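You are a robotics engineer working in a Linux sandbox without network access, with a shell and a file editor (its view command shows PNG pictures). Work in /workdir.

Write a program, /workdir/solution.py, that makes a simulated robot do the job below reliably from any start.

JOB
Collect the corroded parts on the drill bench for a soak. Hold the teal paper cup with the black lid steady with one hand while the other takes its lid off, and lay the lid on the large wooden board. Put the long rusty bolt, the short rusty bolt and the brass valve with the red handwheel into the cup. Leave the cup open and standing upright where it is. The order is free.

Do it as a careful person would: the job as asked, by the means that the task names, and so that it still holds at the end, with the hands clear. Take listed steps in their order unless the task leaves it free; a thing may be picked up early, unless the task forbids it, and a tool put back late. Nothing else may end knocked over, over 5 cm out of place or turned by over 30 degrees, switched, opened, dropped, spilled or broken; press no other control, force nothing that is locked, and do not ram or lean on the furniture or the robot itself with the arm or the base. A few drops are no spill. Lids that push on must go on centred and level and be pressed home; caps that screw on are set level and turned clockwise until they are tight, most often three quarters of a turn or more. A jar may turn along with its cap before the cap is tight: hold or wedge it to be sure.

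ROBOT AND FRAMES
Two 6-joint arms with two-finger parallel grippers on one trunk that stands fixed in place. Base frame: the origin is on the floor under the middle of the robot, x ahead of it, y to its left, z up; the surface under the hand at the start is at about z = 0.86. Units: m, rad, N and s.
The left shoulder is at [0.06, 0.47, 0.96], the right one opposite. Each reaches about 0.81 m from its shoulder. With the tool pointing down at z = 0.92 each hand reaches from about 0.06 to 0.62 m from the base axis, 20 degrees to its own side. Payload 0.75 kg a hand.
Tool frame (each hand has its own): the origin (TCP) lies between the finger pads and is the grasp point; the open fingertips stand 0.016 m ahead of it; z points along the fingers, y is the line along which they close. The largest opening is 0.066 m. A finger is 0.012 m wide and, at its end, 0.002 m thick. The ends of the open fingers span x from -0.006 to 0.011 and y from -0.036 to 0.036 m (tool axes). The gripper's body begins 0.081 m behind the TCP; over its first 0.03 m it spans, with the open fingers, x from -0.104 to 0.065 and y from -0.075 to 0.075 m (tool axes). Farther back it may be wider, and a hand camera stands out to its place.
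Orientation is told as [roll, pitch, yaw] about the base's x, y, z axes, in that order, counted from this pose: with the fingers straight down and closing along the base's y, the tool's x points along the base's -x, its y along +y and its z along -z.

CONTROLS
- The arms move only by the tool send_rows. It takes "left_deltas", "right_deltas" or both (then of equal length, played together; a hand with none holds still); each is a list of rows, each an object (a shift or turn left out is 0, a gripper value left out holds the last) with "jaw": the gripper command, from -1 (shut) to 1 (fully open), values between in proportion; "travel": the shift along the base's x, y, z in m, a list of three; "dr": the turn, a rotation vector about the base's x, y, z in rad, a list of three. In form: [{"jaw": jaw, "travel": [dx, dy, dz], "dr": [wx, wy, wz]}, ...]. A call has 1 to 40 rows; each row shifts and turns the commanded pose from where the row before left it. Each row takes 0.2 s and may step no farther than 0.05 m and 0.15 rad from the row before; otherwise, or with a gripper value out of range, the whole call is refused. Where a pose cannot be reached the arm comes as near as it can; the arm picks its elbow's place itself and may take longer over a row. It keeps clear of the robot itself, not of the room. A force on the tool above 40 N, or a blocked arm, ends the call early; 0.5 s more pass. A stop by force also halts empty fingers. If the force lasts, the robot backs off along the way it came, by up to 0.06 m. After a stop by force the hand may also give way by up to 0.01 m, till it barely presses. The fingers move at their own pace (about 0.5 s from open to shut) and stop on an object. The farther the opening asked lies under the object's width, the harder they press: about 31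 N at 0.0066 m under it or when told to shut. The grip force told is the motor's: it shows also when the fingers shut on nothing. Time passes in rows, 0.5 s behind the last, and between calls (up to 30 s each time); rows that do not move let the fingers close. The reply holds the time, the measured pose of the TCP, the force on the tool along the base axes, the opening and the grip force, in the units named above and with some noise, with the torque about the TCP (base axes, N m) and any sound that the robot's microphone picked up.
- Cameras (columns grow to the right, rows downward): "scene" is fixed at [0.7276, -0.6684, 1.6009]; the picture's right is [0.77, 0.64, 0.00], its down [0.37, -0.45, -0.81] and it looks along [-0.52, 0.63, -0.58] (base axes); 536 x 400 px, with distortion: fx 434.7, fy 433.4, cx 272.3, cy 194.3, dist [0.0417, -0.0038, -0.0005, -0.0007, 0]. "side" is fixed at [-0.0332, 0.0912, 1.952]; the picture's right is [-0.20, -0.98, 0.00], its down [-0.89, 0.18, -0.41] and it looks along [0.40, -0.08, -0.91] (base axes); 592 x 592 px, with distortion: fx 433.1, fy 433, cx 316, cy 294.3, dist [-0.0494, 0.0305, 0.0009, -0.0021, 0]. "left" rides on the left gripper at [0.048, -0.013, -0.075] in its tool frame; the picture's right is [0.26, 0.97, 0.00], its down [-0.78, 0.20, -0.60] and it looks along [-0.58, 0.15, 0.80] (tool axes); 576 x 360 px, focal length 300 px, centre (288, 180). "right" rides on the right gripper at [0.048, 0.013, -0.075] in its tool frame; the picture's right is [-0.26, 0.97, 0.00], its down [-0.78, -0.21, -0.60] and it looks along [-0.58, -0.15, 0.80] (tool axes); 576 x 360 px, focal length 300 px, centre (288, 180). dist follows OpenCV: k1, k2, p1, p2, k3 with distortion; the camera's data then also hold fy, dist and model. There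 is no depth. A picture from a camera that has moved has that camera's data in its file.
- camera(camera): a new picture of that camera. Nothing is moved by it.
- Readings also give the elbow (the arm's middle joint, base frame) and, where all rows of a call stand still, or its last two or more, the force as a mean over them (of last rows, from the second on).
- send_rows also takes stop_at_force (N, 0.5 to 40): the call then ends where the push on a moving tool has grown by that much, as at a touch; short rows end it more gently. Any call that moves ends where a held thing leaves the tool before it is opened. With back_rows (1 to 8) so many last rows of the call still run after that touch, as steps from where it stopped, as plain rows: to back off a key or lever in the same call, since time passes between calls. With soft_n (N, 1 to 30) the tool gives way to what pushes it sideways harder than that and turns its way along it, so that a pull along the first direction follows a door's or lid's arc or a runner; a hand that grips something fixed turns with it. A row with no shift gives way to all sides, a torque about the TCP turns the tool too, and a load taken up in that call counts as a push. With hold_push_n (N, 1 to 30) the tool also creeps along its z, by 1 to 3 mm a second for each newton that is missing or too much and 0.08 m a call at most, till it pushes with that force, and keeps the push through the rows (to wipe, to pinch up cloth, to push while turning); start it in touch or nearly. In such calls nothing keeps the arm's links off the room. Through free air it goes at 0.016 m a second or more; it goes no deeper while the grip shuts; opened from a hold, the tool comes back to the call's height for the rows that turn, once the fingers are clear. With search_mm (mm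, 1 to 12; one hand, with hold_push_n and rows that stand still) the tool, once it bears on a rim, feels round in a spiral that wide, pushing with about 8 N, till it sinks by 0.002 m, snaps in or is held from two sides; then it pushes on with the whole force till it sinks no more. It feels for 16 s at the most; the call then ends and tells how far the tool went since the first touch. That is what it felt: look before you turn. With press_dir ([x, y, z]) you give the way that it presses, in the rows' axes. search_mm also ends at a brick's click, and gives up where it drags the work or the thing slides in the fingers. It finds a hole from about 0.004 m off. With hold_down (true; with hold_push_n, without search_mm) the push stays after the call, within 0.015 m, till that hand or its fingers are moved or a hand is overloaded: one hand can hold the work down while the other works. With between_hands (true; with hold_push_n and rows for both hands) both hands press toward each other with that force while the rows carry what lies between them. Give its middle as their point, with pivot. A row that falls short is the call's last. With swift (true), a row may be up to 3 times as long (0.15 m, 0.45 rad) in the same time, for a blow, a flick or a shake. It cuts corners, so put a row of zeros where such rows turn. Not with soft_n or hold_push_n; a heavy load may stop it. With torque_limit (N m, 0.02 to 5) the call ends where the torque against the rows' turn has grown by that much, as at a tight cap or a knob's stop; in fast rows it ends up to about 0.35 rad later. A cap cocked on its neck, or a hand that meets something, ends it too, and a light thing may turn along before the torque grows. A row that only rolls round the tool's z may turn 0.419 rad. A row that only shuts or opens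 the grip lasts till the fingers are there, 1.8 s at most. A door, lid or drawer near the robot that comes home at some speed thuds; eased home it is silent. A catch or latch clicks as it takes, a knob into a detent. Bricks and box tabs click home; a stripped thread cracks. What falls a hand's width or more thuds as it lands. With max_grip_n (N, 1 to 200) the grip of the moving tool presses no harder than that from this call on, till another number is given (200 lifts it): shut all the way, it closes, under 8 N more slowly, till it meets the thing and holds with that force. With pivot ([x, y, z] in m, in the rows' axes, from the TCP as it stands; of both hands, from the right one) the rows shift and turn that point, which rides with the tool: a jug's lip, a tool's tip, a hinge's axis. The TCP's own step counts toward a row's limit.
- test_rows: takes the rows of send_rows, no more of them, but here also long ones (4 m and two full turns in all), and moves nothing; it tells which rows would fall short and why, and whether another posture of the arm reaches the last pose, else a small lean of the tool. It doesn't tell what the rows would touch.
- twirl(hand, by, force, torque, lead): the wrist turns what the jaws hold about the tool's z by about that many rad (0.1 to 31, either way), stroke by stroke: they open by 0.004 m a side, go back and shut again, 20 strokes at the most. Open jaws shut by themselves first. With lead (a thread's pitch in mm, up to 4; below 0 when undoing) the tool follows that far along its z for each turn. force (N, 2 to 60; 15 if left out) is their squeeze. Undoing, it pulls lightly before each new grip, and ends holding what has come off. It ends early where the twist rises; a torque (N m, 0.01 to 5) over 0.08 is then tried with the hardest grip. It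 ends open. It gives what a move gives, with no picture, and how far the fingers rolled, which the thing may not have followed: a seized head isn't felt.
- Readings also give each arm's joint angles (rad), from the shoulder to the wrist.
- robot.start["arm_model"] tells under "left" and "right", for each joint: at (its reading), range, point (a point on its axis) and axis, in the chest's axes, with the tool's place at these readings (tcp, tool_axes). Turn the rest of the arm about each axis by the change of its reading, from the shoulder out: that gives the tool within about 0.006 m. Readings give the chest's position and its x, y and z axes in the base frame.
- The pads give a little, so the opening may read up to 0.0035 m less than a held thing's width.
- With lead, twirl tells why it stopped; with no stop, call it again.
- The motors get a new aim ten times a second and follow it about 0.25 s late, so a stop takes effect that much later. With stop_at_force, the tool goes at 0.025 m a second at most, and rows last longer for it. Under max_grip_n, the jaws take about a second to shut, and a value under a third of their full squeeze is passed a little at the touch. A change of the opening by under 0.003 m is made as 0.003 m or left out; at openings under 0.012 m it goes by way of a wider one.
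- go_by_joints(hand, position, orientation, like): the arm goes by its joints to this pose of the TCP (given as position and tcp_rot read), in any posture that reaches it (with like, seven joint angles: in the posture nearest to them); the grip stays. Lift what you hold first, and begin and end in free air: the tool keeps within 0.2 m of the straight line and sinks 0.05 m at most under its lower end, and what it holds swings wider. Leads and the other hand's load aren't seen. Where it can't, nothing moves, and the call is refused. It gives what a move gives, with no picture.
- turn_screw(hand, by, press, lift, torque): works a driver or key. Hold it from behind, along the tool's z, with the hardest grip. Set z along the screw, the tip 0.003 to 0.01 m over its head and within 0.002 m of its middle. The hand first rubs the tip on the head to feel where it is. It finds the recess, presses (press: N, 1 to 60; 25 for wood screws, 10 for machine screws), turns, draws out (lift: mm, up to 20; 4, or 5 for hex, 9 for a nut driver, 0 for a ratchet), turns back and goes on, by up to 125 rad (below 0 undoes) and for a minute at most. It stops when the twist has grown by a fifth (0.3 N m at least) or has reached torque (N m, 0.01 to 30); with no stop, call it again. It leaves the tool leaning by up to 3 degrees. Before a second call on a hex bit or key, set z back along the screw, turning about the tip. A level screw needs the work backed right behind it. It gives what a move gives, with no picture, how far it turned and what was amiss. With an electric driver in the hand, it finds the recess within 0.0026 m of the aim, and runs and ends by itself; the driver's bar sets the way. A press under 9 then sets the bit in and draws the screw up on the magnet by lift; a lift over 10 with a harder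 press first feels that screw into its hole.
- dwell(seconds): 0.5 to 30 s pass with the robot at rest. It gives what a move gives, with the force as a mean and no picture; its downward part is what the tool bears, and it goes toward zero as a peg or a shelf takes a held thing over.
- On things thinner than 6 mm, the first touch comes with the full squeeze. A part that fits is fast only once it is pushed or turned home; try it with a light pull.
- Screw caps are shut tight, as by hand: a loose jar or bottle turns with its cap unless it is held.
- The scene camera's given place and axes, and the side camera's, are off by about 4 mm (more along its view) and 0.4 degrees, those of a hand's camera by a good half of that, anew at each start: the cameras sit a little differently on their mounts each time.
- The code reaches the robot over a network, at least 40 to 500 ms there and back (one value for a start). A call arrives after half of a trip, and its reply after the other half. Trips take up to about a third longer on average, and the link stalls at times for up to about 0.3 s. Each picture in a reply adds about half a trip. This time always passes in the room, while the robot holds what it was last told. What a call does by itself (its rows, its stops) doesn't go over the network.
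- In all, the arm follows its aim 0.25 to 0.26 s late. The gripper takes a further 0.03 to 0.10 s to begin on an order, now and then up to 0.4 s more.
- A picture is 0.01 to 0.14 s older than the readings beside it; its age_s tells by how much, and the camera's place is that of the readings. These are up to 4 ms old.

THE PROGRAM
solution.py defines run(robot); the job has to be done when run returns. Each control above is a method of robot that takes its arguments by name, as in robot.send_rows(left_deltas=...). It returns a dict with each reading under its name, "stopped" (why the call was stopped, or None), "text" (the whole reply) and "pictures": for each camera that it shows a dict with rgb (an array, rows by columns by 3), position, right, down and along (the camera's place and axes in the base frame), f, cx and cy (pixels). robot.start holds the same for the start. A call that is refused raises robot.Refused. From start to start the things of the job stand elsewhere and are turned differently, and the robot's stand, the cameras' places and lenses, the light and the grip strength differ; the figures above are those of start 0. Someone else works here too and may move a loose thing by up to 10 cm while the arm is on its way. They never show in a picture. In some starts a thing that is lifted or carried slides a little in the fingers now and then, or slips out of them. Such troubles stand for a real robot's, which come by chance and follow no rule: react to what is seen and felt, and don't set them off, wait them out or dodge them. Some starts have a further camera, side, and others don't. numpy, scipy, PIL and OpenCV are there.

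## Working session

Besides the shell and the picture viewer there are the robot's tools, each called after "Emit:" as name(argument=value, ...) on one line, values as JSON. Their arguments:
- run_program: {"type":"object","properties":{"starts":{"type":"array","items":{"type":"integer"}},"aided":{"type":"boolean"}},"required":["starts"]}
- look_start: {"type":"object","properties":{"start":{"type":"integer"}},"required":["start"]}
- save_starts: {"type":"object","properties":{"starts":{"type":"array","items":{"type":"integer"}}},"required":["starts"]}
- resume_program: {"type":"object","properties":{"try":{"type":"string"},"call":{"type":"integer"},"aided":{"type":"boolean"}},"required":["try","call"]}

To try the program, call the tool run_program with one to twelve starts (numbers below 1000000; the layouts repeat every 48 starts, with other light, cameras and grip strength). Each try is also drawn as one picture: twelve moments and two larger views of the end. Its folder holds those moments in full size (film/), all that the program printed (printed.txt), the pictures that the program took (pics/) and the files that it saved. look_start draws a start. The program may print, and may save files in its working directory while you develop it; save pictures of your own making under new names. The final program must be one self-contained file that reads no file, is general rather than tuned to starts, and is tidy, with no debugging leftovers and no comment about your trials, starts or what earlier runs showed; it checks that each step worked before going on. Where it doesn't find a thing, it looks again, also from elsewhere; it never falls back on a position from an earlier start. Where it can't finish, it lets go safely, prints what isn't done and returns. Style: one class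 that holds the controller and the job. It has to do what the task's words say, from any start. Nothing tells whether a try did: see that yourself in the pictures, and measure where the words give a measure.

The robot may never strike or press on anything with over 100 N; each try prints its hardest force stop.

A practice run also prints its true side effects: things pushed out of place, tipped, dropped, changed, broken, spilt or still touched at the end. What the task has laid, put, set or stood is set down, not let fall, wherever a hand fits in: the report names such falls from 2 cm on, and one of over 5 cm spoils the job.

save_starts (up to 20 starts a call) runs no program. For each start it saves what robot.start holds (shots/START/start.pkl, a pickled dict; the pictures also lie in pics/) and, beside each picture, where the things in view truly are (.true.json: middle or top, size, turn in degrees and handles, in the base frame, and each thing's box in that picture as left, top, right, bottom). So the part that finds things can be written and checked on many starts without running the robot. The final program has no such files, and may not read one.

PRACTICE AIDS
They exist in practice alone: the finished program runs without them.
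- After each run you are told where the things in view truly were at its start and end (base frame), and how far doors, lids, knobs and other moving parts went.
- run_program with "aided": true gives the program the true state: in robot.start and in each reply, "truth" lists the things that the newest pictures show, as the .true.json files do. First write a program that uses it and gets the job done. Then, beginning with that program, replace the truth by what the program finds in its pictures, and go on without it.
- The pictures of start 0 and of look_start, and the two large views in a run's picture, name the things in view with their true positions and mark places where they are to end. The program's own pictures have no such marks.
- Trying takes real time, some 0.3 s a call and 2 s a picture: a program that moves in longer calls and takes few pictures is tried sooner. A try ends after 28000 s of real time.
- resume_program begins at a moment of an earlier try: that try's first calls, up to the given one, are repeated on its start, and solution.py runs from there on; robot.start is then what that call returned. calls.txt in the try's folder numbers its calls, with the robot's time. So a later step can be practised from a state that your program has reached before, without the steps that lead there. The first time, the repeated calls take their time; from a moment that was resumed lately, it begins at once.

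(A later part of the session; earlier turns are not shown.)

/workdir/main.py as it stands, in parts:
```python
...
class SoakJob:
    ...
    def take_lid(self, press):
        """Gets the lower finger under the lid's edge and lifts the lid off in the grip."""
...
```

View /workdir/runs/056_start131/film.png

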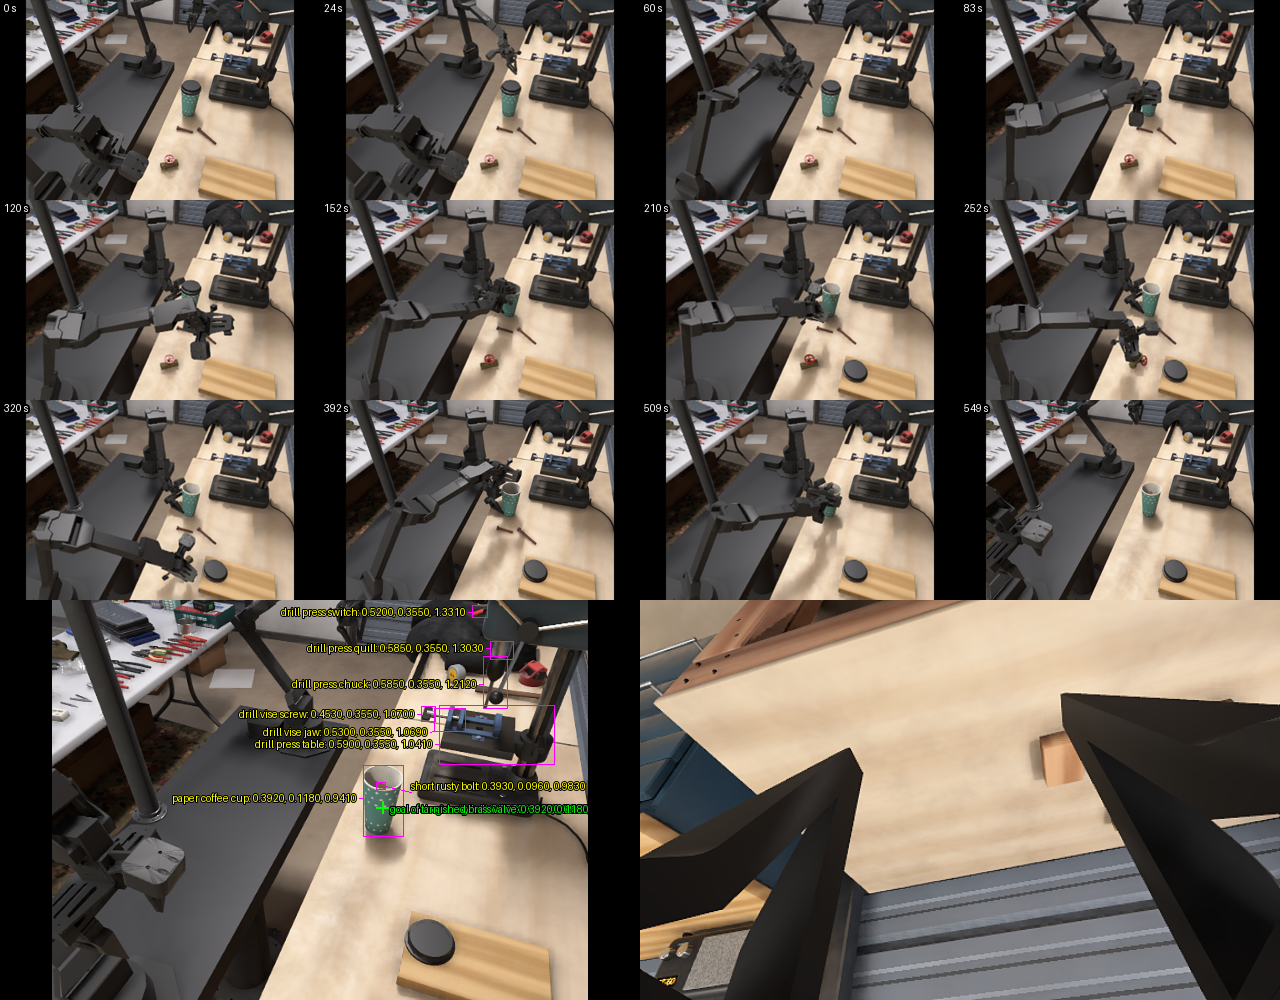

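```bash
cd /workdir && cat src/a_geometry.py
```

```text
"""Takes the lid off the paper cup, lays it on the board and puts the corroded parts into the cup.

The left hand holds the cup and the right hand does the rest. Both arms are first calibrated by
looking at the cup; from then on every pose is a true pose in the base frame (m, rad, N).
"""
import re
from contextlib import suppress
from functools import reduce
from itertools import chain, islice, product
from operator import attrgetter
from types import SimpleNamespace

import cv2
import numpy as np
from scipy.ndimage import map_coordinates
from scipy.optimize import least_squares
from scipy.spatial import cKDTree
from scipy.spatial.transform import Rotation

# ---------------------------------------------------------------------------------- the robot

UP = np.array([0.0, 0.0, 1.0])
SIDE = {"left": 1, "right": -1}
OTHER = {"left": "right", "right": "left"}
SHOULDER = {hand: np.array([0.06, 0.47 * side, 0.96]) for hand, side in SIDE.items()}
UPPER_ARM, FOREARM, HAND = np.array([0.05955, 0.0, 0.3]), 0.3, 0.1998
# The joints stay inside their ranges and the elbow bent: a stretched arm misreads the force on its tool.
JOINT_LOW = np.array([-2.95, -1.71, 0.58, -2.95, -1.73, -2.95])
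JOINT_HIGH = np.array([2.95, 1.12, 2.9, 2.95, 2.1, 2.95])
BENT = 0.95                             # with a straighter elbow the arm moves slowly
JOINT_SWEEP = np.array([0.6, 0.6, 0.45, 0.15, 0.2, 0.12])    # m that the hand moves for a rad
REST = np.array([0.0, -0.7, 1.7, 0.0, 1.9, 0.0])
TOOL_DOWN = np.diag([-1.0, 1.0, -1.0])
WIDE, TIP = 0.066, 0.016                # the full opening; the fingertips' lead on the TCP

# The right hand's camera in the tool frame (columns: right, down, along); the left is its mirror.
CAMERA_PLACE = np.array([0.0476, 0.0127, -0.0747])
CAMERA_AXES = np.array([[-0.256, -0.7758, -0.5767], [0.9667, -0.2054, -0.1528], [0.0, -0.5966, 0.8025]])
# Four edges of the open fingers in that camera: both ends (column, row, tool y) and the outer side.
FINGER_EDGES = (((175.3, 143.0, -0.0385), (116.9, 174.3, -0.044), 1),
                ((196.9, 175.2, -0.0345), (179.8, 259.6, -0.0355), -1),
                ((405.5, 88.4, 0.0385), (490.5, 94.6, 0.044), -1),
                ((395.1, 135.8, 0.0345), (442.2, 224.3, 0.0355), 1))
# Sections of a finger (z, x from, x to, thickness) and the outline of the gripper's body.
FINGER = ((TIP, -0.006, 0.006, 0.003), (-0.002, -0.009, 0.01, 0.007),
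          (-0.02, -0.0125, 0.0145, 0.012), (-0.05, -0.02, 0.023, 0.022))
GRIPPER = np.array([(x, y, z) for z, xs, ys in (
    (-0.081, (-0.025, 0.03), (-0.072, -0.036, 0.0, 0.036, 0.072)),
    (-0.125, (-0.025, 0.03), (-0.072, 0.072)),
    (-0.078, (0.063,), (-0.02, 0.0, 0.02)),
    (-0.105, (-0.104, -0.06), (-0.022, 0.0, 0.022)),
    (-0.14, (-0.12, -0.06, 0.05), (-0.025, 0.025))) for x in xs for y in ys])

# The estimate: for each arm its joint offsets and its camera's shift and turn; then the cup.
ARM_STATE = {"left": slice(0, 12), "right": slice(12, 24)}
CUP_STATE = slice(24, 29)
ARM_DOUBT = [0.02, 0.008, 0.005, 0.06, 0.04, 0.06, 0.0015, 0.0015, 0.003, 0.004, 0.004, 0.004]

# --------------------------------------------------------------------------------- the things

TABLE = 0.86
BENCH_COLOUR = (212, 184, 151)
CELL = 0.004                            # the step of the bench's map
MAP = np.stack(np.broadcast_arrays(np.arange(0.2, 0.88, CELL)[:, None], np.arange(-0.7, 1.0, CELL), TABLE), -1)
# A cup's pose is the middle of the teal wall's foot and the lean of its axis: x, y, z, ax, ay.
CUP_FOOT, CUP_RADIUS, CUP_FLARE, CUP_WALL = TABLE + 0.0025, 0.0305, 0.0838, 0.155
CUP_GRIP, CUP_SQUASH = 14, 0.11         # the force that the cup is held with, and how it flattens it
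CUP_GRIP_HEIGHT = TABLE + 0.028
CUP_LEAD = 0.015                        # how far the held cup's axis lies ahead of the TCP
CUP_RIM, LID_RADIUS, LID_TOP, LID_HEIGHT = 0.1595, 0.046, 0.041, 0.017
LID_DIP, LID_LEAD = 0.21, 0.045         # the fingers' dip under the lid; its middle's lead on the TCP
LID_JUT = 0.024                         # how far the loose lid is drawn over the rim
# The printed dots: five rows of twelve, every second row staggered, with a wider gap at the seam.
DOT_ROWS, DOT_RADIUS, DOT_FLARE = np.array([0.0168, 0.0371, 0.1059, 0.1262, 0.1465]), 0.03145, 0.0864
DOT_ANGLES = 0.5066 * (np.arange(12) + np.arange(5)[:, None] % 2 / 2)
# The parts, in the order in which they go in: how far from its middle each is gripped; the opening to take
# and to release it with; the openings at which it is held; the rolls about its length at which it can rest; its place in
# the cup, with x toward the valve's wheel; its shape as balls (x, y, z, radius) and as drums (axis, from,
# to, radius, whether reddish). Each lies along its x, a bolt's head foremost.
PARTS = {"valve": SimpleNamespace(
    grip=0.024, wide=0.052, held=(0.022, 0.04), rolls=[0, 1.44, np.pi], spot=np.zeros(3),
    balls=np.array([(-0.022, 0, 0, 0.0155), (-0.008, 0, 0, 0.013), (0.008, 0, 0, 0.013), (0.022, 0, 0, 0.0155),
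                    (0, 0, 0.017, 0.011)]
                   + [(0.0175 * np.cos(a), 0.0175 * np.sin(a), 0.038, 0.003) for a in np.arange(16) * np.pi / 8]),
    drums=[(0, -0.035, -0.022, 0.016, False), (0, 0.022, 0.035, 0.016, False), (0, -0.03, 0.03, 0.012, False),
           (2, 0.0, 0.022, 0.011, False), (2, 0.035, 0.041, 0.02, True)])}
PARTS.update({name: SimpleNamespace(
    grip=0.005, wide=0.034, held=(0.006, 0.024), rolls=[0], spot=np.array([0.005, 0.02 * side, 0]),
    balls=np.array([(x, 0, 0, 0.006) for x in np.linspace(0.005 - half, half - 0.011, count)]
                   + [(half - 0.007, 0, 0.001, 0.0095)]),
    drums=[(0, -half, half, 0.006, True), (0, half - 0.008, half, 0.0103, True)])
    for name, half, count, side in (("long bolt", 0.054, 16, 1), ("short bolt", 0.039, 11, -1))})
BOARD_TOP, BOARD_SIZE = TABLE + 0.03, np.array([0.26, 0.15])
# The drill press as boxes about its spindle: base, table, vise, vise screw, chuck, head, feed lever.
DRILL = np.array([[-0.12, -0.095, TABLE, 0.2, 0.095, 0.897], [-0.085, -0.085, 1.025, 0.085, 0.085, 1.05],
                  [-0.08, -0.04, 1.0, 0.2, 0.04, 1.09], [-0.148, -0.032, 1.038, -0.08, 0.032, 1.102],
                  [-0.03, -0.03, 1.09, 0.2, 0.03, 1.3], [-0.08, -0.08, 1.27, 0.3, 0.08, 1.6],
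                  [-0.092, -0.12, 1.19, 0.15, -0.08, 1.44]])
DRILL_PLACES = np.array(list(product(np.arange(0.52, 0.67, 0.01), np.arange(0.2, 0.9, 0.01), [0])))
DRILL_BACK = 0.3                        # how far its spindle stands behind the bench's front edge
CLUTTER = np.array([[0.2, -1, TABLE, 1, 1, TABLE + 0.06]])   # the layer in which loose things may lie
SEARCH_SPOTS = np.array(list(product((0.08, 0.22, 0.36), (-0.1, -0.3, 0.1, -0.48, 0.28))))    # from that edge
# The wall, the robot's mast and the bases of its arms.
ROOM = np.array([[0.86, -2, 0, 2, 2, 3], [-1, -0.12, 0, 0.0, 0.12, 3],
                 [-0.04, 0.37, 0, 0.14, 0.57, 1.0], [-0.04, -0.57, 0, 0.14, -0.37, 1.0]])


# ------------------------------------------------------------------------------------ geometry

def norm(vector):
    return np.linalg.norm(vector, axis=-1)


def unit(vector):
    return vector / (norm(vector)[..., None] + 1e-12)


def turn(rotation_vector):
    return cv2.Rodrigues(np.array(rotation_vector, float))[0]


def turn_between(first, second):
    return Rotation.from_matrix(second @ first.T).as_rotvec()


def about_z(angle):
    c, s = np.cos(angle), np.sin(angle)
    return np.array([[c, -s, 0], [s, c, 0], [0, 0, 1]])


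def about_y(angle):
    c, s = np.cos(angle), np.sin(angle)
    return np.array([[c, 0, s], [0, 1, 0], [-s, 0, c]])


def level(heading):
    """The level unit vector(s) of a heading."""
    return np.stack([np.cos(heading), np.sin(heading), np.zeros_like(heading)], -1)


def heading_of(vector):
    return np.arctan2(vector[1], vector[0])


def tool_axes(heading, dip, roll=0.0):
    """Fingers along the heading, dipping; at roll 0 they close level and the camera is below."""
    return about_z(heading) @ about_y(dip + np.pi / 2) @ about_z(roll)


def slope(function, at, step=1e-5):
    """The Jacobian of a function, by differences."""
    value = function(at)
    return np.stack([(function(at + step * e) - value) / step for e in np.eye(len(at))], -1)


def forward(hand, q):
    """The TCP, the tool's axes and the elbow at the joint angles q."""
    base = about_z(q[0])
    elbow = SHOULDER[hand] + base @ about_y(q[1]) @ UPPER_ARM
    forearm = base @ about_y(q[1] + q[2])
    axes = forearm @ about_z(q[3]) @ about_y(q[4]) @ about_z(q[5])
    return elbow + FOREARM * forearm[:, 2] + HAND * axes[:, 2], axes, elbow


def inverse(hand, place, axes):
    """The joint angles of a pose, for each of the wrist's two postures that is within range."""
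    wrist = place - HAND * axes[:, 2] - SHOULDER[hand]
    upper, crook = norm(UPPER_ARM), np.arctan2(UPPER_ARM[0], UPPER_ARM[2])
    cosine = (wrist @ wrist - upper ** 2 - FOREARM ** 2) / (2 * upper * FOREARM)
    if abs(cosine) > 1:
        return []
    bend = np.arccos(cosine)
    lean = (np.arctan2(norm(wrist[:2]), wrist[2]) - crook
            - np.arctan2(FOREARM * np.sin(bend), upper + FOREARM * cosine))
    arm = [heading_of(wrist), lean, bend + crook]
    m = (about_z(arm[0]) @ about_y(arm[1] + arm[2])).T @ axes
    both = [np.array(arm + [np.arctan2(s * m[1, 2], s * m[0, 2]), s * np.arccos(np.clip(m[2, 2], -1, 1)),
                            np.arctan2(s * m[2, 1], -s * m[2, 0])]) for s in (1, -1)]
    return [q for q in both if np.all((q > JOINT_LOW) & (q < JOINT_HIGH))]


def straight(hand, q, place, axes, step=0.02, jump=0.4):
    """The joint path along a straight line from q to a pose, or None if the arm can't follow it."""
    start, start_axes, _ = forward(hand, q)
    twist = turn_between(start_axes, axes)
    count = int(max(norm(place - start) / step, norm(twist) / (5 * step))) + 1
    path = []
    for share in np.arange(1, count + 1) / count:
        near = [p for p in inverse(hand, start + share * (place - start), turn(share * twist) @ start_axes)
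                if np.abs(p - q).max() < jump]
        if not near:
            return None
        q = near[0]
        path.append(q)
    return path


def joint_signs(hand):
    return np.array([-SIDE[hand], 1, 1, -SIDE[hand], 1, -SIDE[hand]])


def joint_play(hand, q):
    """By how much each motor's aim must lead the joint to move it down, and to move it up."""
    place, axes, _ = forward(hand, q)
    reach = norm((place - HAND * axes[:, 2] - SHOULDER[hand])[:2])
    return (np.array([-0.002, -0.095 * reach, -0.011, -0.003, -0.002, -0.003]),
            np.array([0.002, -0.012 * reach, 0.002, 0.003, 0.002, 0.003]))


def finger_points(opening, side):
    return np.array([(x, side * (opening / 2 + y), z) for z, *xs, thick in FINGER for x in xs for y in (0, thick)])


def camera_mount(hand):
    mirror = np.diag([1, -SIDE[hand], 1])
    return mirror @ CAMERA_PLACE, mirror @ CAMERA_AXES @ np.diag([-SIDE[hand], 1, 1])


def camera_pose(hand, read_q, errors):
    """Where a hand's camera truly is, given the joint readings and that arm's estimated errors."""
    place, axes, _ = forward(hand, read_q + errors[:6])
    seat, seat_axes = camera_mount(hand)
    return place + axes @ (seat + seat_axes @ errors[6:9]), axes @ seat_axes @ turn(errors[9:])


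def arm_balls(hand, q, opening, load=None):
    """The arm as balls (x, y, z, radius), with those of a load that are given in the tool frame."""
    place, axes, elbow = forward(hand, q)
    tool = np.vstack([finger_points(opening, 1), finger_points(opening, -1), GRIPPER])
    tool = np.c_[tool, np.zeros(len(tool))]
    if load is not None:
        tool = np.vstack([tool, load])
    wrist = place - HAND * axes[:, 2]
    links = np.vstack([np.linspace(elbow, wrist, 7), np.linspace(SHOULDER[hand], elbow, 5)[2:-1],
                       wrist + np.outer([0.045, 0.09], axes[:, 2])])
    return np.vstack([np.c_[place + tool[:, :3] @ axes.T, tool[:, 3]], np.c_[links, np.full(len(links), 0.04)]])


def gap_to_boxes(balls, boxes):
    """The least gap between balls and upright boxes (low corner, high corner)."""
    if not len(boxes):
        return np.inf
    out = np.maximum(boxes[:, :3] - balls[:, None, :3], balls[:, None, :3] - boxes[:, 3:])
    return ((norm(np.maximum(out, 0)) + np.minimum(out.max(-1), 0)).min(1) - balls[:, 3]).min()


def gap_to_balls(balls, others):
    if not len(others):
        return np.inf
    return (norm(balls[:, None, :3] - others[:, :3]) - balls[:, None, 3] - others[:, 3]).min()


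def least_circle(points, radii):
    """The middle and radius of the least level circle about these balls."""
    outline = points[:, None, :2] + radii[:, None, None] * level(np.arange(12) * np.pi / 6)[:, :2]
    middle, radius = cv2.minEnclosingCircle(np.float32(1000 * outline.reshape(-1, 2)))
    return np.r_[middle, 0] / 1000, radius / 1000


def cup_axes(cup):
    axis = unit(np.array([cup[3], cup[4], 1.0]))
    first = unit(np.cross([0, 1, 0], axis))
    return np.c_[first, np.cross(axis, first), axis]


def cup_frame(cup, squash):
    """The cup's axes as a grip flattens them; the squash is its direction, as long as its share."""
    return (np.eye(3) - np.outer(squash, unit(squash))) @ cup_axes(cup)


def on_cup(cup, angle, height, radius=None, squash=0 * UP):
    """Points of the cup's wall, or at another radius about its axis."""
    radius = CUP_RADIUS + CUP_FLARE * height if radius is None else radius
    local = np.stack(np.broadcast_arrays(radius * np.cos(angle), radius * np.sin(angle), height), -1)
    return cup[:3] + local @ cup_frame(cup, squash).T


def gap_to_cup(balls, cup, height):
    local = (balls[:, :3] - cup[:3]) @ cup_axes(cup)
    aside = norm(local[:, :2]) - np.minimum(CUP_RADIUS + 0.1 * local[:, 2], LID_RADIUS)
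    above = local[:, 2] - height
    inside = np.minimum(np.maximum(aside, above), 0)
    return (np.hypot(np.maximum(aside, 0), np.maximum(above, 0)) + inside - balls[:, 3]).min()


def cup_balls(cup):
    heights = np.linspace(0.03, CUP_RIM - 0.01, 5)
    return np.c_[on_cup(cup, 0, heights, 0), CUP_RADIUS + 0.004 + CUP_FLARE * heights]


def lid_balls(middle, axes):
    """The lid as a ring of balls in the plane of the first two axes."""
    return np.c_[middle + 0.035 * level(np.arange(10) * np.pi / 5) @ axes.T, np.full(10, 0.013)]


def part_pose(part):
    """The origin and axes of a part that rests on its support, rolled about its length."""
    balls, axes = PARTS[part.name].balls, about_z(part.heading) @ turn([part.roll, 0, 0])
    return np.r_[part.place, part.support - (balls[:, :3] @ axes[2] - balls[:, 3]).min()], axes


def placed_balls(name, origin, axes):
    balls = PARTS[name].balls
    return np.c_[origin + balls[:, :3] @ axes.T, balls[:, 3]]


def part_balls(part):
    return placed_balls(part.name, *part_pose(part))


def in_tool(balls, place, axes):
    return np.c_[(balls[:, :3] - place) @ axes, balls[:, 3]]
```

```bash
cd /workdir && cat src/b_vision.py src/z_run.py; cat devrun.py | head -120
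```

```text
# ------------------------------------------------------------------------------------ pictures

def make_view(picture):
    left, _, right = np.linalg.svd(np.array([picture["right"], picture["down"], picture["along"]], float).T)
    rgb = np.asarray(picture["rgb"], np.float32)
    lens = [[picture["f"], 0, picture["cx"] - 0.5], [0, picture.get("fy", picture["f"]), picture["cy"] - 0.5], [0, 0, 1]]
    return SimpleNamespace(rgb=rgb, place=np.array(picture["position"], float), axes=left @ right,
                           lens=np.array(lens, float), dist=np.array(picture.get("dist", np.zeros(5)), float),
                           hidden=np.zeros(rgb.shape[:2], np.uint8), hand=None, read_q=None, squash=0 * UP, edge=0.0)


def project(view, points):
    local = (points - view.place) @ view.axes
    x, y = np.moveaxis(local[..., :2] / np.maximum(local[..., 2:], 1e-3), -1, 0)
    k1, k2, p1, p2, k3 = view.dist
    r = np.minimum(x * x + y * y, 2.0)
    gain = 1 + r * (k1 + r * (k2 + r * k3))
    bent = np.stack([x * gain + 2 * p1 * x * y + p2 * (r + 2 * x * x),
                     y * gain + 2 * p2 * x * y + p1 * (r + 2 * y * y)], -1)
    return np.clip(bent * np.diag(view.lens)[:2] + view.lens[:2, 2], -5000, 5000)


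def rays(view, pixels):
    flat = cv2.undistortPoints(np.array(pixels, float).reshape(-1, 1, 2), view.lens, view.dist)[:, 0]
    return unit(np.c_[flat, np.ones(len(flat))] @ view.axes.T)


def at_height(view, pixels, height):
    """Where the rays of these pixels meet a level plane."""
    along = rays(view, pixels)
    return view.place + along * (height - view.place[2]) / along[:, 2:]


def sample(image, pixels, outside=0.0):
    return map_coordinates(image, [pixels[..., 1], pixels[..., 0]], order=1, cval=outside, output=np.float32)


def paint_hull(mask, pixels):
    cv2.fillConvexPoly(mask, cv2.convexHull(np.round(pixels).astype(np.int32).reshape(-1, 2)), 1)
    return mask


def paint_arm(view, balls):
    """Marks what an arm hides in a view."""
    balls = balls[(balls[:, :3] - view.place) @ view.axes[:, 2] > 0.03]
    sizes = (balls[:, 3] + 0.018) * view.lens[0, 0] / ((balls[:, :3] - view.place) @ view.axes[:, 2])
    for middle, size in zip(project(view, balls[:, :3]), sizes):
        cv2.circle(view.hidden, (int(middle[0]), int(middle[1])), int(size), 1, -1)


def grown(mask, pixels):
    return cv2.dilate(mask.astype(np.uint8), np.ones((2 * pixels + 1,) * 2, np.uint8)) > 0


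def finger_edge_shifts(view):
    """How far each end of the four finger edges lies from its nominal place (px; nan if unclear)."""
    brightness = view.rgb.max(2)[:, ::-SIDE[view.hand]] + 25
    along, across = np.linspace(0, 1, 30), np.arange(-22, 22.1, 0.25)
    shifts = np.full((len(FINGER_EDGES), 2), np.nan)
    for i, (first, last, side) in enumerate(FINGER_EDGES):
        line = np.linspace(first[:2], last[:2], len(along))
        outward = side * unit(line[-1] - line[0]) @ [[0, 1], [-1, 0]]
        profile = sample(brightness, line[:, None] + across[:, None] * outward, 255)
        rise = profile[:, 8:] / profile[:, :-8]
        clear = rise.max(1) > 1.65
        if clear.sum() < 20:
            continue
        near = np.abs(np.arange(len(across) - 1) - rise.argmax(1)[:, None] - 4) < 12
        weight = np.maximum(np.diff(profile), 0) ** 2 * near + 1e-9
        found = weight @ (across[:-1] + 0.125) / weight.sum(1)
        fit = np.polyfit(along[clear], found[clear], 1)
        if np.std((found - np.polyval(fit, along))[clear]) < 0.4:
            shifts[i] = np.polyval(fit, [0, 1])
    return shifts.ravel()


def finger_edge_slopes(hand, focal=300.0):
    """How those shifts follow the camera's shift and turn on its mount."""
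    rows = []
    for first, last, side in FINGER_EDGES:
        outward = side * unit(np.subtract(last, first)[:2]) @ [[0, 1], [-1, 0]]
        for column, row, y in (first, last):
            ray = np.array([(column - 287.5) / focal, (row - 179.5) / focal, 1])
            depth = (y - CAMERA_PLACE[1]) / (CAMERA_AXES @ ray)[1]
            mirror = [-SIDE[hand], 1, 1]
            by_shift = -focal / depth * np.append(outward, -outward @ ray[:2]) * mirror
            rows.append(np.r_[by_shift, np.cross(ray * depth * mirror, by_shift)])
    return np.array(rows)


def bench_colours(view):
    """The colours of the well lit parts of the bench top in a view."""
    pixels = project(view, MAP[27:150:3, 25:350:3].reshape(-1, 3))
    colours = np.stack([sample(channel, pixels) for channel in cv2.split(view.rgb)], -1)
    colours = colours[(sample(view.hidden, pixels, 1) < 0.5) & (colours[:, 0] > 1.02 * colours[:, 2] + 5)]
    return colours[colours[:, 1] > 0.65 * np.percentile(colours[:, 1], 85)] if len(colours) else colours


def balance(view, bench):
    """Adds masks of colours to a view; they go by log ratios to the bench's colour."""
    red, light, blue = cv2.split(np.log(cv2.GaussianBlur(view.rgb, (0, 0), 0.7) / np.float32(bench) + 0.02))
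    red, blue = red - light, blue - light
    warmth, hue = red - blue, red + blue
    view.light, view.red, view.blue = light, red, blue
    view.teal = (red < -0.24) & (blue < -0.5 * red + 0.03) & (blue > -0.2)
    view.bench = (warmth < 0.15) & (light > -0.7) & ((warmth > -0.17) | (light > -0.1)) & ~view.teal
    view.wood = (warmth > 0.17) & (hue < 0.2) & ~view.teal
    view.cold = (warmth < -0.18) & ~view.teal
    view.grey = (warmth < 0.05) & ~view.bench & ~view.teal
    view.brown = (warmth > 0.12) & (hue > 0.03) & (red < 0.5)
    view.rust = view.brown & (light < -0.45)
    view.brass = (warmth > 0.1) & (light < -0.35) & (hue < 0.03) & ~view.teal
    view.wheel = (red > 0.45) & (hue > 0.4)


def cup_guesses(view):
    """Upright cups that would explain the teal patches on the bench, the largest first."""
    _, _, stats, middles = cv2.connectedComponentsWithStats(view.teal.astype(np.uint8))
    guesses = []
    for i in 1 + np.argsort(-stats[1:, 4]):
        x, y, z = at_height(view, middles[i], CUP_FOOT + 0.07)[0]
        area = stats[i, 4] * (norm([x, y, z] - view.place) / view.lens[0, 0]) ** 2
        if 0.15 < x < 0.8 and abs(y) < 0.7 and 0.0006 < area < 0.03 and stats[i, 4] > 60:
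            guesses.append(np.array([x, y, CUP_FOOT, 0, 0]))
    return guesses[:3]


def cup_outline(view, cup, count=40):
    """The teal wall's outline in a view: its pixels and their outward normals."""
    eye = np.linalg.solve(cup_frame(cup, view.squash), view.place - cup[:3])
    facing = heading_of(eye)
    half = np.arccos(min((CUP_RADIUS + CUP_FLARE * eye[2]) / norm(eye[:2]), 0.999))
    share, ones = (np.arange(count) + 0.5) / count, np.ones(count)
    angle = facing + half * np.r_[-ones, 0.9 * (2 * share - 1), ones, 0.85 * (1 - 2 * share)]
    height = CUP_WALL * np.r_[0.94 * share[::-1], 0 * ones, 0.94 * share, ones]
    pixels = project(view, on_cup(cup, angle, height, squash=view.squash))
    along = np.gradient(pixels.reshape(4, count, 2), axis=1).reshape(-1, 2)
    return pixels, unit(along) @ [[0, 1], [-1, 0]]


def teal_border(view, near):
    """The border of the teal patches in a region, as far as nothing in front of them cuts it."""
    _, labels = cv2.connectedComponents(view.teal.astype(np.uint8))
    counts = np.bincount(labels[near & view.teal], minlength=2)
    if counts.max() < 40:
        return np.zeros((0, 2))
    patch = np.isin(labels, np.flatnonzero(counts > 0.08 * counts.max())).astype(np.uint8)
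    border = np.vstack(cv2.findContours(patch, cv2.RETR_EXTERNAL, cv2.CHAIN_APPROX_NONE)[0])[:, 0]
    unsure = np.pad(view.hidden[3:-3, 3:-3], 3, constant_values=1) > 0
    dented = ~grown(paint_hull(np.zeros_like(patch), border) == 0, 2)
    green, mask = view.rgb[..., 1], patch.astype(np.float32)
    outer = cv2.blur(green * (1 - mask), (5, 5)) / (cv2.blur(1 - mask, (5, 5)) + 1e-6)
    inner = cv2.blur(green * mask, (7, 7)) / (cv2.blur(mask, (7, 7)) + 1e-6)
    border = border[~(unsure | dented & (outer > 0.85 * inner))[border[:, 1], border[:, 0]]]
    return border[::1 + len(border) // 300].astype(float)


def fit_cup_outline(view, guess, doubt):
    """The cup whose outline fits the teal border, and the share of the border that it explains."""
    near = grown(paint_hull(np.zeros_like(view.hidden), cup_outline(view, guess)[0]), 15)
    border = teal_border(view, near)
    if len(border) < 30:
        return None, 0.0
    cup, stiffness = guess, np.diag(1 / np.square(doubt))
    for scale in np.geomspace(30, 0.8, 18):
        pixels, normals = cup_outline(view, cup)
        nearest = cKDTree(pixels).query(border)[1]
        miss = ((border - pixels[nearest]) * normals[nearest]).sum(1)
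        jacobian = slope(lambda c: (cup_outline(view, c)[0] * normals).sum(1), cup)[nearest]
        weighted = jacobian.T * 0.1 / (scale + miss ** 2 / scale) ** 2
        cup = cup + np.linalg.solve(weighted @ jacobian + stiffness, weighted @ miss - stiffness @ (cup - guess))
    return cup, np.mean(np.abs(miss) < 1.5)


def white_dots(view):
    """The middles of the whole, elliptic white dots on teal ground."""
    teal = view.teal
    count, labels, stats, _ = cv2.connectedComponentsWithStats((~teal).astype(np.uint8), connectivity=4)
    dots = []
    for i in range(1, count):
        x, y, width, height, area = stats[i]
        if not 12 <= area <= 1500 or min(x, y, teal.shape[1] - x - width, teal.shape[0] - y - height) < 4:
            continue
        window = np.s_[y - 3:y + height + 3, x - 3:x + width + 3]
        blob, red = labels[window] == i, view.rgb[window][..., 0]
        dark, bright = np.median(red[grown(blob, 3) & teal[window]]), np.percentile(red[blob], 80)
        if bright < 1.3 * dark + 5:
            continue
        m = cv2.moments(np.clip(2 * (red - dark) / (bright - dark) - 0.5, 0, 1) * grown(blob, 1))
        if m["m00"] > 5 and m["m00"] ** 2 > 0.9 * 4 * np.pi * np.sqrt(max(m["mu20"] * m["mu02"] - m["mu11"] ** 2, 0)):
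            dots.append((x - 3 + m["m10"] / m["m00"], y - 3 + m["m01"] / m["m00"]))
    return np.array(dots).reshape(-1, 2)


def fit_cup_dots(view, cup):
    """The cup's pose and its covariance from the printed dots, starting from a near pose."""
    dots = white_dots(view)
    if len(dots) < 6:
        return None
    flattened = 1.0
    for _ in range(3):
        to_cup = np.linalg.inv(cup_frame(cup, flattened * view.squash)).T
        eye, along = (view.place - cup[:3]) @ to_cup, rays(view, dots) @ to_cup
        radius = DOT_RADIUS + DOT_FLARE * eye[2]
        a = norm(along[:, :2]) ** 2 - (DOT_FLARE * along[:, 2]) ** 2
        b = along[:, :2] @ eye[:2] - DOT_FLARE * along[:, 2] * radius
        c = eye[:2] @ eye[:2] - radius ** 2
        hits = eye + along * ((-b - np.sqrt(np.maximum(b * b - a * c, 0))) / a)[:, None]
        row = np.abs(hits[:, 2:] - DOT_ROWS).argmin(1)
        sure = np.abs(hits[:, 2] - DOT_ROWS[row]) < 0.005
        phases = np.arange(0, 2 * np.pi, 0.02)
        match = np.exp(200 * (np.cos(heading_of(hits.T)[:, None] - DOT_ANGLES[row] - phases[:, None, None]) - 1))
        best = (match.max(2) @ sure).argmax()
        sure &= match[best].max(1) > 0.5
        if sure.sum() < 6:
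            return None
        phase, angle, height = phases[best], DOT_ANGLES[row, match[best].argmax(1)][sure], DOT_ROWS[row[sure]]

        def misses(x, start=cup):
            points = on_cup(x[:5], angle + x[5], height, DOT_RADIUS + DOT_FLARE * height, x[6] * view.squash)
            return np.r_[(project(view, points) - dots[sure]).ravel(), (x[:5] - start) * [10, 10, 10, 3, 3], x[6] - 1]

        fit = least_squares(misses, np.r_[cup, phase, flattened], x_scale=[1e-3] * 3 + [1e-2] * 3 + [0.1],
                            loss="cauchy", f_scale=0.4)
        cup, flattened = fit.x[:5], fit.x[6]
    if np.sum(norm(fit.fun[:-6].reshape(-1, 2)) < 0.8) < max(6, 0.7 * sure.sum()):
        return None
    return cup, 0.09 * np.linalg.inv(fit.jac.T @ fit.jac + 1e-6 * np.eye(7))[:5, :5]




def run(robot):
    SoakJob(robot).work()
"""dev wrapper: builds the program from src/ and adds logging against the truth"""
import glob,pickle,time,traceback,sys
exec(compile(''.join(open(f).read() for f in sorted(glob.glob('/workdir/src/[a-y]_*.py'))),'/workdir/main.py','exec'))
open('/workdir/main.py','w').write(''.join(open(f).read() for f in sorted(glob.glob('/workdir/src/[a-z]_*.py'))))
np.set_printoptions(precision=4,suppress=True,linewidth=220)
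A=np.array
SHORT={'paper coffee cup':'cup','cup lid':'lid','oak board':'board','long rusty bolt':'long bolt','short rusty bolt':'short bolt','tarnished brass valve':'valve'}
def mm(v): return str((A(v)*1000).round(0).astype(int).tolist()).replace(' ','')
class Dev(SoakJob):
    def __init__(s,robot):
        s.truth={}; s.n=0; s.depth=0; s.keep=[]; s.watch=()
        if 'pictures' not in robot.start or 'scene' not in robot.start['pictures']: robot.start['pictures']={'scene':None,'side':None}
        s.take(robot.start); super().__init__(robot)
    def take(s,r):
        for t in r.get('truth',[]): s.truth[SHORT.get(t['name'],t['name'])]=t
    def p(s,*a):
        with open('log.txt','a') as f: print(f"{s.n:3d} {s.reading['time']:5.0f}"+' '*s.depth,*a,file=f)
    def tr(s,*names): return ' '.join(f"{n}{mm(s.truth[n]['centre'])}y{s.truth[n]['yaw']:.0f}t{s.truth[n]['tilt']}" for n in names or ('cup','lid') if n in s.truth)
    def show(s,h,tag=''):
        p,R=s.pose(h); s.p(tag,h[0],mm(p),'F',np.round(s.reading[h+'_contact_force'],0),'op',s.opening(h),s.reading[h+'_grasp_force'],s.tr(*s.watch))
    def call(s,control,**k):
        try: r=super().call(control,**k)
        except s.robot.Refused as e: s.p('REFUSED',control,e,*([np.degrees(s.joints(k['hand'])).round(),np.degrees(np.delete(k['like'],2)*joint_signs(k['hand'])).round()] if 'hand' in k else [])); raise
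        s.n+=1; s.take(r)
        extra=[l for l in r['text'].split('\n') if not l.startswith(('left_','right_','time','chest','stops so far')) and 'joints allow' not in l and control!='camera']
        if extra or r['stopped']: s.p('NOTE',control,(r['stopped'] or '')[:50],[e[:50] for e in extra if 'stopped' not in e],*([mm(s.pose(k['hand'])[0]),np.degrees(s.joints(k['hand'])).round(),s.reading[k['hand']+'_contact_force']] if 'hand' in k else []))
        s.track(control)
        return r
    def track(s,control):
        name=s.watch[1] if len(s.watch)>1 else 'lid'; t=s.truth.get(name)
        for h in SIDE:
            if t and s.opening(h)<.034 and s.reading[h+'_grasp_force']>5:
                p,R=s.pose(h); c=(A(t['centre'])-p)@R
                if norm(c)<.1 and (getattr(s,'inhand',None) is None or norm(c-s.inhand)>.009): s.inhand=c; s.p('inhand',name,control,mm(c),'op',s.opening(h),s.reading[h+'_grasp_force'],'dip',round(np.degrees(np.arcsin(-R[2,2]))),'xup',round(R[2,0],2),'t',t['tilt'])
    def look(s,camera,picture=None):
        v=super().look(camera,picture); v.camera=camera; v.n=s.n; v.truth=dict(s.truth); return v
    def sight_cup(s,v):
        c=s.cup; ok=super().sight_cup(v); s.p('sight',v.camera,ok,norm(s.cup-c)>.02,mm(on_cup(s.cup,0,.0785,0)),np.degrees(s.cup[3:]).round(1),s.tr('cup')); return ok
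    def cal(s):
        for h in SIDE:
            e=s.errors(h); sd=np.sqrt(np.diag(s.doubt))[ARM_STATE[h]]; s.p('cal',h,np.degrees(e[:6]).round(2),(e[6:9]*1000).round(1),'sd',np.degrees(sd[:6]).round(2),(sd[6:9]*1000).round(1))
    def dump(s,name='snap'):
        d={k:v for k,v in vars(s).items() if k not in('robot','views','keep') and not callable(v)}; d['reading']={k:v for k,v in s.reading.items() if k!='pictures'}
        pickle.dump(d,open(name+'.pkl','wb'))
    def restore(s,path):
        d=pickle.load(open(path,'rb')); d.pop('reading'); vars(s).update(d)
    def dump_views(s):
        for v in s.views: s.place_view(v)
        pickle.dump(s.colours,open('colours.pkl','wb'))
        pickle.dump([{k:(x.astype(np.uint8) if k=='rgb' else x) for k,x in vars(v).items() if k not in('light','red','blue','teal','bench','wood','grey','cold','brown','rust','brass','wheel')} for v in s.views],open('views.pkl','wb'))
def _short(x):
    if isinstance(x,SimpleNamespace): return '{'+' '.join(f'{k}={v:.2f}' for k,v in vars(x).items() if k in('end','roll','tilt','lean','heading') )+'}' if not hasattr(x,'rgb') else 'view'
    if isinstance(x,np.ndarray): return mm(x) if x.size<4 else '..'
    return '' if callable(x) else str(x)
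def _wrap(n):
    f=getattr(SoakJob,n)
    def g(s,*a,**k):
        if n=='pick': s.watch=('cup',a[1])
        elif n in('take_lid','lay_lid','hold_cup','move_cup'): s.watch=()
        s.depth+=1; t0=time.process_time(); n0=s.n
        try: r=f(s,*a,**k)
        finally: s.depth-=1
        if s.n>n0 or r is False or r is None: s.p(f'<{n}({",".join(map(_short,a))})',_short(r),f'from {n0}',s.tr(*s.watch) if n not in('look_at','survey','calibrate','rest') else '')
        if n=='lies_in_cup': s.p('INCUP',s.views[-1].n,round(np.degrees(s.wheel)),*[k[0]+mm((A(s.truth[k]['centre'])-s.truth['cup']['centre']+[0,0,.941])@about_z(s.wheel))+f"y{s.truth[k]['yaw']:.0f}t{s.truth[k]['tilt']}" for k in PARTS if (k==a[0] or k not in s.wanted) and k in s.truth])
        if n=='calibrate' and a[0]=='right' and a[1]>1: s.cal()
        if n in('prepare',): s.p('drill',mm(s.drill),s.truth.get('drill press table',{}).get('centre')); s.dump('prep')
        if n in('hold_cup','bring_cup_in_reach','open_cup','collect') and s.n>n0: s.dump(f'snap{s.n}')
        return r
    setattr(Dev,n,g)
for _n in 'prepare calibrate survey find_board look_at hold_cup release_cup move_cup regrip_cup bring_cup_in_reach take_lid lay_lid lid_on_board open_cup pick put_in_cup put_back collect rest leave_cup lies_in_cup draw_lid cup_stays'.split(): _wrap(_n)
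def _notice(s,v):
    old=dict(s.parts); SoakJob.notice(s,v); out=[]
    for n in PARTS:
        p=s.parts.get(n); t=s.truth.get(n)
        if p is not old.get(n):
            if p is None: out.append(n[0]+':LOST'); continue
            a=(np.degrees(p.heading)-t['yaw'])%360-180 if t else 0
            if n=='valve': a=(a+90)%180-90
            out.append(f"{n[0]}:{mm(p.place-t['centre'][:2]) if t else '?'}{a:.0f}d"+(f' r{p.roll:.0f}' if p.roll else '')+f' f{p.found:.2f}m{p.missed:.2f}b{p.beside:.2f}c{p.clear:.2f}')
    v.noticed=(s.cup,s.cup_height,old); s.p('notice',v.camera,f'w{s.wood.max():.3f}',*out)
Dev.notice=_notice
def _stays(s,g):
    h=g.hand; old=s.load[h].copy(); r=SoakJob.hold_stays(s,g); v=s.views[-1]; v.tag='hover'; v.name=g.name; v.load=old; v.tool=s.pose(h)
    s.p('hover' if r else 'SLID',g.name,mm(norm(s.load[h]-old).max()),'dip',np.degrees(np.arcsin(-np.cos(g.end)*g.hold[1][2,0])).round(),'q',np.degrees(s.joints(h)[2:5]).round(),'F',norm(s.reading[h+'_contact_force']).round())
    return r
Dev.hold_stays=_stays
def _into(s):
    v=SoakJob.look_into_cup(s)
    if v: v.tag='incup'; v.cup=s.cup; v.wheel_heading=s.wheel; s.p('shows',v.camera,*count_in_cup(v,s.cup),mm(v.place-on_cup(s.cup,0,CUP_RIM,0)),'cold',(v.cold&(v.light<-.25))[through_mouth(v,s.cup)[0]].mean().round(2))
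    return v
Dev.look_into_cup=_into
def _gbj(s,h,q):
    if s.load[h] is not None:
        xs=[(lambda p,R,_:(p+R@s.load[h][:,:3].mean(0)))(*forward(h,k)) for k in np.linspace(s.joints(h),q,8)]; k=min(xs,key=lambda p:p[0])
        if k[0]<.30: s.p('OFFBENCH',mm(k))
    return SoakJob.go_by_joints(s,h,q)
Dev.go_by_joints=_gbj
def _close(s,h,*a):
    r=SoakJob.close(s,h,*a); s.show(h,'closed'); return r
Dev.close=_close
def main(robot,f=None):
    j=Dev(robot)
    try: (f or Dev.work)(j)
    except Exception: j.p(traceback.format_exc()); raise
    finally: j.p('END',j.wanted,f'cpu{time.process_time():.0f}',j.tr('cup','lid',*PARTS)); j.dump_views()
```

```bash
cd /workdir && sed -n '/^2[23][0-9] /p' runs/056_start124/log.txt | cut -c1-200 | sed -n 1,22p; grep -nE "^ ?(228|229|230|231)\b" runs/056_start124/calls.txt | cut -c1-300; echo; sed -n '/^19[0-9] /p' runs/056_start133/log.txt | cut -c1-200; grep -h "closed [rl]" runs/05[3-6]*/log.txt | awk '$0 !~ /lid/' | cut -c1-110 | head -60
```

```text
222   304   notice right w0.080 s:[2,7]-1d f0.74m0.04b0.04c0.20
225   307   notice right w0.080 s:[3,3]-0d f0.93m0.05b0.13c0.30
230   313   NOTE send_rows stopped in row 1 (right hand): the force on the to []
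232   316   closed r [355,-358,880] F [6. 3. 2.] op 0.0108 33.1 cup[464,117,941]y-72t0 short bolt[351,-353,868]y-75t3
234   320  <pick(right,short bolt) {end=3.14 roll=0.00 tilt=0.25 lean=0.00} from 215 cup[464,117,941]y-72t0 short bolt[374,-359,956]y-74t3
228:228 311.4 s send_rows
229:229 312.3 s send_rows
230:230 313.1 s send_rows
231:231 314.8 s send_rows

191   320   notice left w0.076 l:[0,-4]0d f0.52m0.03b0.02c0.20
193   323   notice left w0.076 l:[0,-4]0d f0.95m0.03b0.05c0.20
198   330   NOTE send_rows stopped in row 1 (left hand): the force on the too []
199   332   inhand long bolt send_rows [1,1,12] op 0.011 33.2 dip 61 xup -0.49 t 3
157   212   closed r [632,-246,885] F [14.  3. -0.] op 0.0292 32.7 cup[361,151,941]y78t0 valve[628,-220,888]y1
200   270   closed r [384,12,879] F [-6. -4. 10.] op 0.0108 32.8 cup[361,151,941]y78t0 long bolt[412,29,868]y-
229   313   closed r [440,-259,878] F [ 2. -1. 12.] op 0.0108 32.9 cup[361,151,941]y77t0 short bolt[445,-244,8
134   204   closed r [313,-368,877] F [-2. -0.  6.] op 0.03 33.2 cup[453,85,941]y-112t0 valve[323,-389,888]y12
167   254   closed r [342,-167,878] F [-3.  1. 17.] op 0.0109 33.6 cup[453,85,941]y-113t0 long bolt[362,-189,8
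202   307   closed r [460,-368,878] F [8. 1. 9.] op 0.0105 33.3 cup[453,84,941]y-113t0 short bolt[439,-362,868
142   199   closed r [444,-208,878] F [1. 2. 8.] op 0.0 18.1 cup[457,131,941]y46t0 valve[551,-212,888]y165t0
164   224   closed r [521,-210,878] F [-9. -6.  4.] op 0.0311 23.1 cup[457,130,941]y46t0 valve[552,-212,888]y1
207   282   closed r [524,-215,878] F [2. 2. 8.] op 0.03 22.6 cup[457,130,941]y46t0 valve[552,-214,888]y168t0
252   344   closed r [310,114,883] F [-1.  1. -0.] op 0.0096 23.1 cup[456,130,941]y49t0 long bolt[345,111,868]
284   387   closed r [478,-60,878] F [-14. -15.   3.] op 0.0107 23.9 cup[456,130,941]y49t0 short bolt[494,-53,
138   199   closed r [397,-108,879] F [ 4.  8. 10.] op 0.0298 23.4 cup[480,99,941]y135t0 valve[412,-89,888]y-1
184   266   closed r [284,139,879] F [-1. -4.  8.] op 0.0111 22.9 cup[482,98,941]y134t0 long bolt[301,170,868]
223   320   closed r [268,-50,879] F [-3. -9.  0.] op 0.0109 22.5 cup[482,98,941]y134t0 short bolt[277,-58,868
142   255   closed r [301,-354,877] F [-3. -3.  6.] op 0.03 32.5 cup[333,147,942]y68t1 valve[322,-349,888]y17t
174   309   closed r [256,-143,878] F [-2. -5. 11.] op 0.0108 33.1 cup[333,146,941]y69t0 long bolt[269,-116,86
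202   360   closed r [403,-143,878] F [-8. -8.  4.] op 0.0108 33.7 cup[333,146,941]y69t0 short bolt[417,-143,8
132   200   closed r [527,-123,881] F [-20. -17.   0.] op 0.0307 33.0 cup[398,167,941]y59t0 valve[549,-140,888
166   256   closed r [382,-57,878] F [14. 14.  0.] op 0.0109 32.4 cup[399,165,941]y58t0 long bolt[376,-22,868]
204   320   closed r [442,22,879] F [-16. -15.   2.] op 0.0116 32.8 cup[400,165,941]y58t0 long bolt[460,55,868
229   370   closed r [421,-122,878] F [1. 3. 9.] op 0.0109 33.0 cup[400,165,941]y58t0 short bolt[441,-124,868]
145   186   closed r [428,-449,881] F [-16.  -4.  11.] op 0.0297 33.0 cup[458,111,942]y-73t1 valve[416,-430,88
181   236   closed r [564,-238,882] F [ 0. -3. 15.] op 0.0108 33.3 cup[459,110,941]y-74t0 long bolt[543,-214,8
275   342   closed r [351,-334,879] F [-6.  3. 17.] op 0.0108 32.8 cup[460,109,941]y-74t0 short bolt[353,-353,
134   220   closed r [366,-216,878] F [-8. -6.  6.] op 0.0299 24.3 cup[393,118,941]y110t0 valve[388,-206,888]y
163   272   closed r [472,13,884] F [16. 24. -0.] op 0.0099 24.6 cup[394,118,941]y109t0 long bolt[505,-7,868]y
184   305   closed r [459,8,883] F [ 9. 11. -1.] op 0.0099 24.7 cup[394,117,941]y109t0 long bolt[494,-11,868]y
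273   440   closed r [377,3,879] F [-4. -6. 11.] op 0.0113 24.5 cup[396,118,942]y109t1 short bolt[399,-2,868]y
146   223   closed r [483,-276,878] F [0. 1. 6.] op 0.0297 26.2 cup[414,137,942]y171t1 valve[499,-262,888]y34t
183   286   closed r [453,-6,881] F [-14. -12.   4.] op 0.0109 25.8 cup[414,138,941]y171t0 long bolt[432,28,86
210   334   closed r [397,-71,877] F [ 6.  5. 12.] op 0.0109 26.2 cup[414,138,941]y172t0 short bolt[398,-85,86
176   304   closed r [392,9,878] F [ -9. -11.   4.] op 0.0296 32.9 cup[350,125,944]y-128t1 valve[410,34,888]y4
263   446   closed l [322,240,877] F [-1.  2. 11.] op 0.011 32.6 cup[354,118,941]y-121t0 long bolt[320,274,868
303   508   closed l [473,153,877] F [1. 1. 8.] op 0.0106 33.2 cup[354,117,941]y-121t0 short bolt[464,155,868]
147   218   closed r [338,-217,879] F [ 9.  3. 13.] op 0.0299 27.2 cup[454,115,941]y-3t0 valve[322,-196,888]y-
188   281   closed r [396,-50,879] F [ 1. -3.  7.] op 0.011 26.5 cup[455,115,941]y-4t0 long bolt[393,-50,868]y
222   334   closed r [467,-182,880] F [12. 10. -0.] op 0.0107 27.0 cup[455,115,941]y-4t0 short bolt[466,-190,8
138   194   closed r [425,-253,879] F [ 7.  3. 12.] op 0.0297 21.0 cup[449,93,941]y80t0 valve[403,-248,888]y-1
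176   257   closed r [331,-41,877] F [ 5.  6. 15.] op 0.0112 20.4 cup[450,92,941]y79t0 long bolt[331,-41,868]y
209   311   closed r [378,-163,878] F [ 0. -0.  6.] op 0.0109 21.1 cup[450,92,941]y79t0 short bolt[376,-167,86
152   194   closed r [428,-449,880] F [-4. -6. 22.] op 0.0299 33.2 cup[463,117,941]y-72t0 valve[416,-429,888]y
190   253   closed r [540,-209,880] F [-18.  -9.   9.] op 0.0108 33.1 cup[464,117,941]y-72t0 long bolt[542,-21
232   316   closed r [355,-358,880] F [6. 3. 2.] op 0.0108 33.1 cup[464,117,941]y-72t0 short bolt[351,-353,868
143   232   closed r [366,-217,878] F [-1. -2.  5.] op 0.0299 25.5 cup[392,119,941]y108t0 valve[388,-206,888]y
160   261   closed r [395,-206,878] F [1. 1. 8.] op 0.0191 24.9 cup[392,119,941]y108t0 valve[429,-185,891]y-14
181   296   closed r [407,-201,878] F [ 2. -1.  8.] op 0.0276 25.2 cup[392,119,941]y108t0 valve[429,-184,893]y
203   331   closed r [446,-213,881] F [-8. -5.  8.] op 0.0251 24.9 cup[392,119,941]y108t0 valve[455,-198,888]y
259   420   closed r [500,-5,882] F [20. 22. -0.] op 0.0099 25.0 cup[392,118,941]y107t0 long bolt[505,-7,868]y
294   487   closed r [389,3,878] F [-0.  6. 16.] op 0.0108 25.6 cup[392,118,941]y106t0 short bolt[402,-3,868]y
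147   253   closed r [391,10,878] F [ -8. -13.   2.] op 0.0296 33.0 cup[323,145,941]y-128t0 valve[410,35,888]y
200   333   closed l [321,278,879] F [ 2. -0.  1.] op 0.011 32.9 cup[321,143,941]y-125t0 long bolt[322,272,868
247   405   closed l [466,150,876] F [ 0. -4.  8.] op 0.0106 32.7 cup[321,143,941]y-125t0 short bolt[464,154,8
```

```bash
cd /workdir && grep -l "held thing left" runs/*/log.txt 2>/dev/null | while read f; do echo "== $f"; grep -A1 "held thing left" $f | grep -v "^--" | cut -c1-130 | grep -v NOTE; done; echo; grep -c "<take_lid(.*) True" runs/*/log.txt | awk -F: '$2>0' | wc -l; grep -h "inhand lid" runs/0[45]*/log.txt | wc -l; for f in runs/0[45]*/log.txt; do n=$(grep -c "inhand lid" $f); [ $n -gt 1 ] && echo $f $n; done
```

```text
== runs/019_start2/log.txt
 72    98 lift r [329,6,1055] F [-2. -3.  4.] op 0.0004 0.0 cup[339,58,942]y3t2 lid[343,62,1031]y6t2
== runs/020_start2/log.txt
 66    89 lift r [329,17,1054] F [ 7. -3.  9.] op 0.0453 2.5 cup[340,60,942]y2t3 lid[341,64,1033]y1t3
== runs/042_start102/log.txt
212   306   inhand valve send_rows [-41,8,18] op 0.0 25.7 dip 4 xup 1.0 t 157
== runs/042_start113/log.txt
271   359  <pick(right,short bolt) None from 256 cup[469,146,941]y135t0 short bolt[200,53,53]y-104t4
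== runs/055_start131/log.txt
164   274   inhand long bolt send_rows [-29,-11,47] op 0.0 19.2 dip 66 xup -0.23 t 3
== runs/056_start131/log.txt
145   236   inhand valve send_rows [-48,-1,78] op 0.0 17.3 dip 76 xup -0.25 t 116
183   300   inhand valve send_rows [-12,-21,73] op 0.0 18.5 dip 76 xup -0.25 t 180

33
38
runs/042_start102/log.txt 2
runs/042_start103/log.txt 4
runs/044_start102/log.txt 2
runs/046_start102/log.txt 2
runs/047_start102/log.txt 2
runs/051_start102/log.txt 4
runs/053_start103/log.txt 2
```

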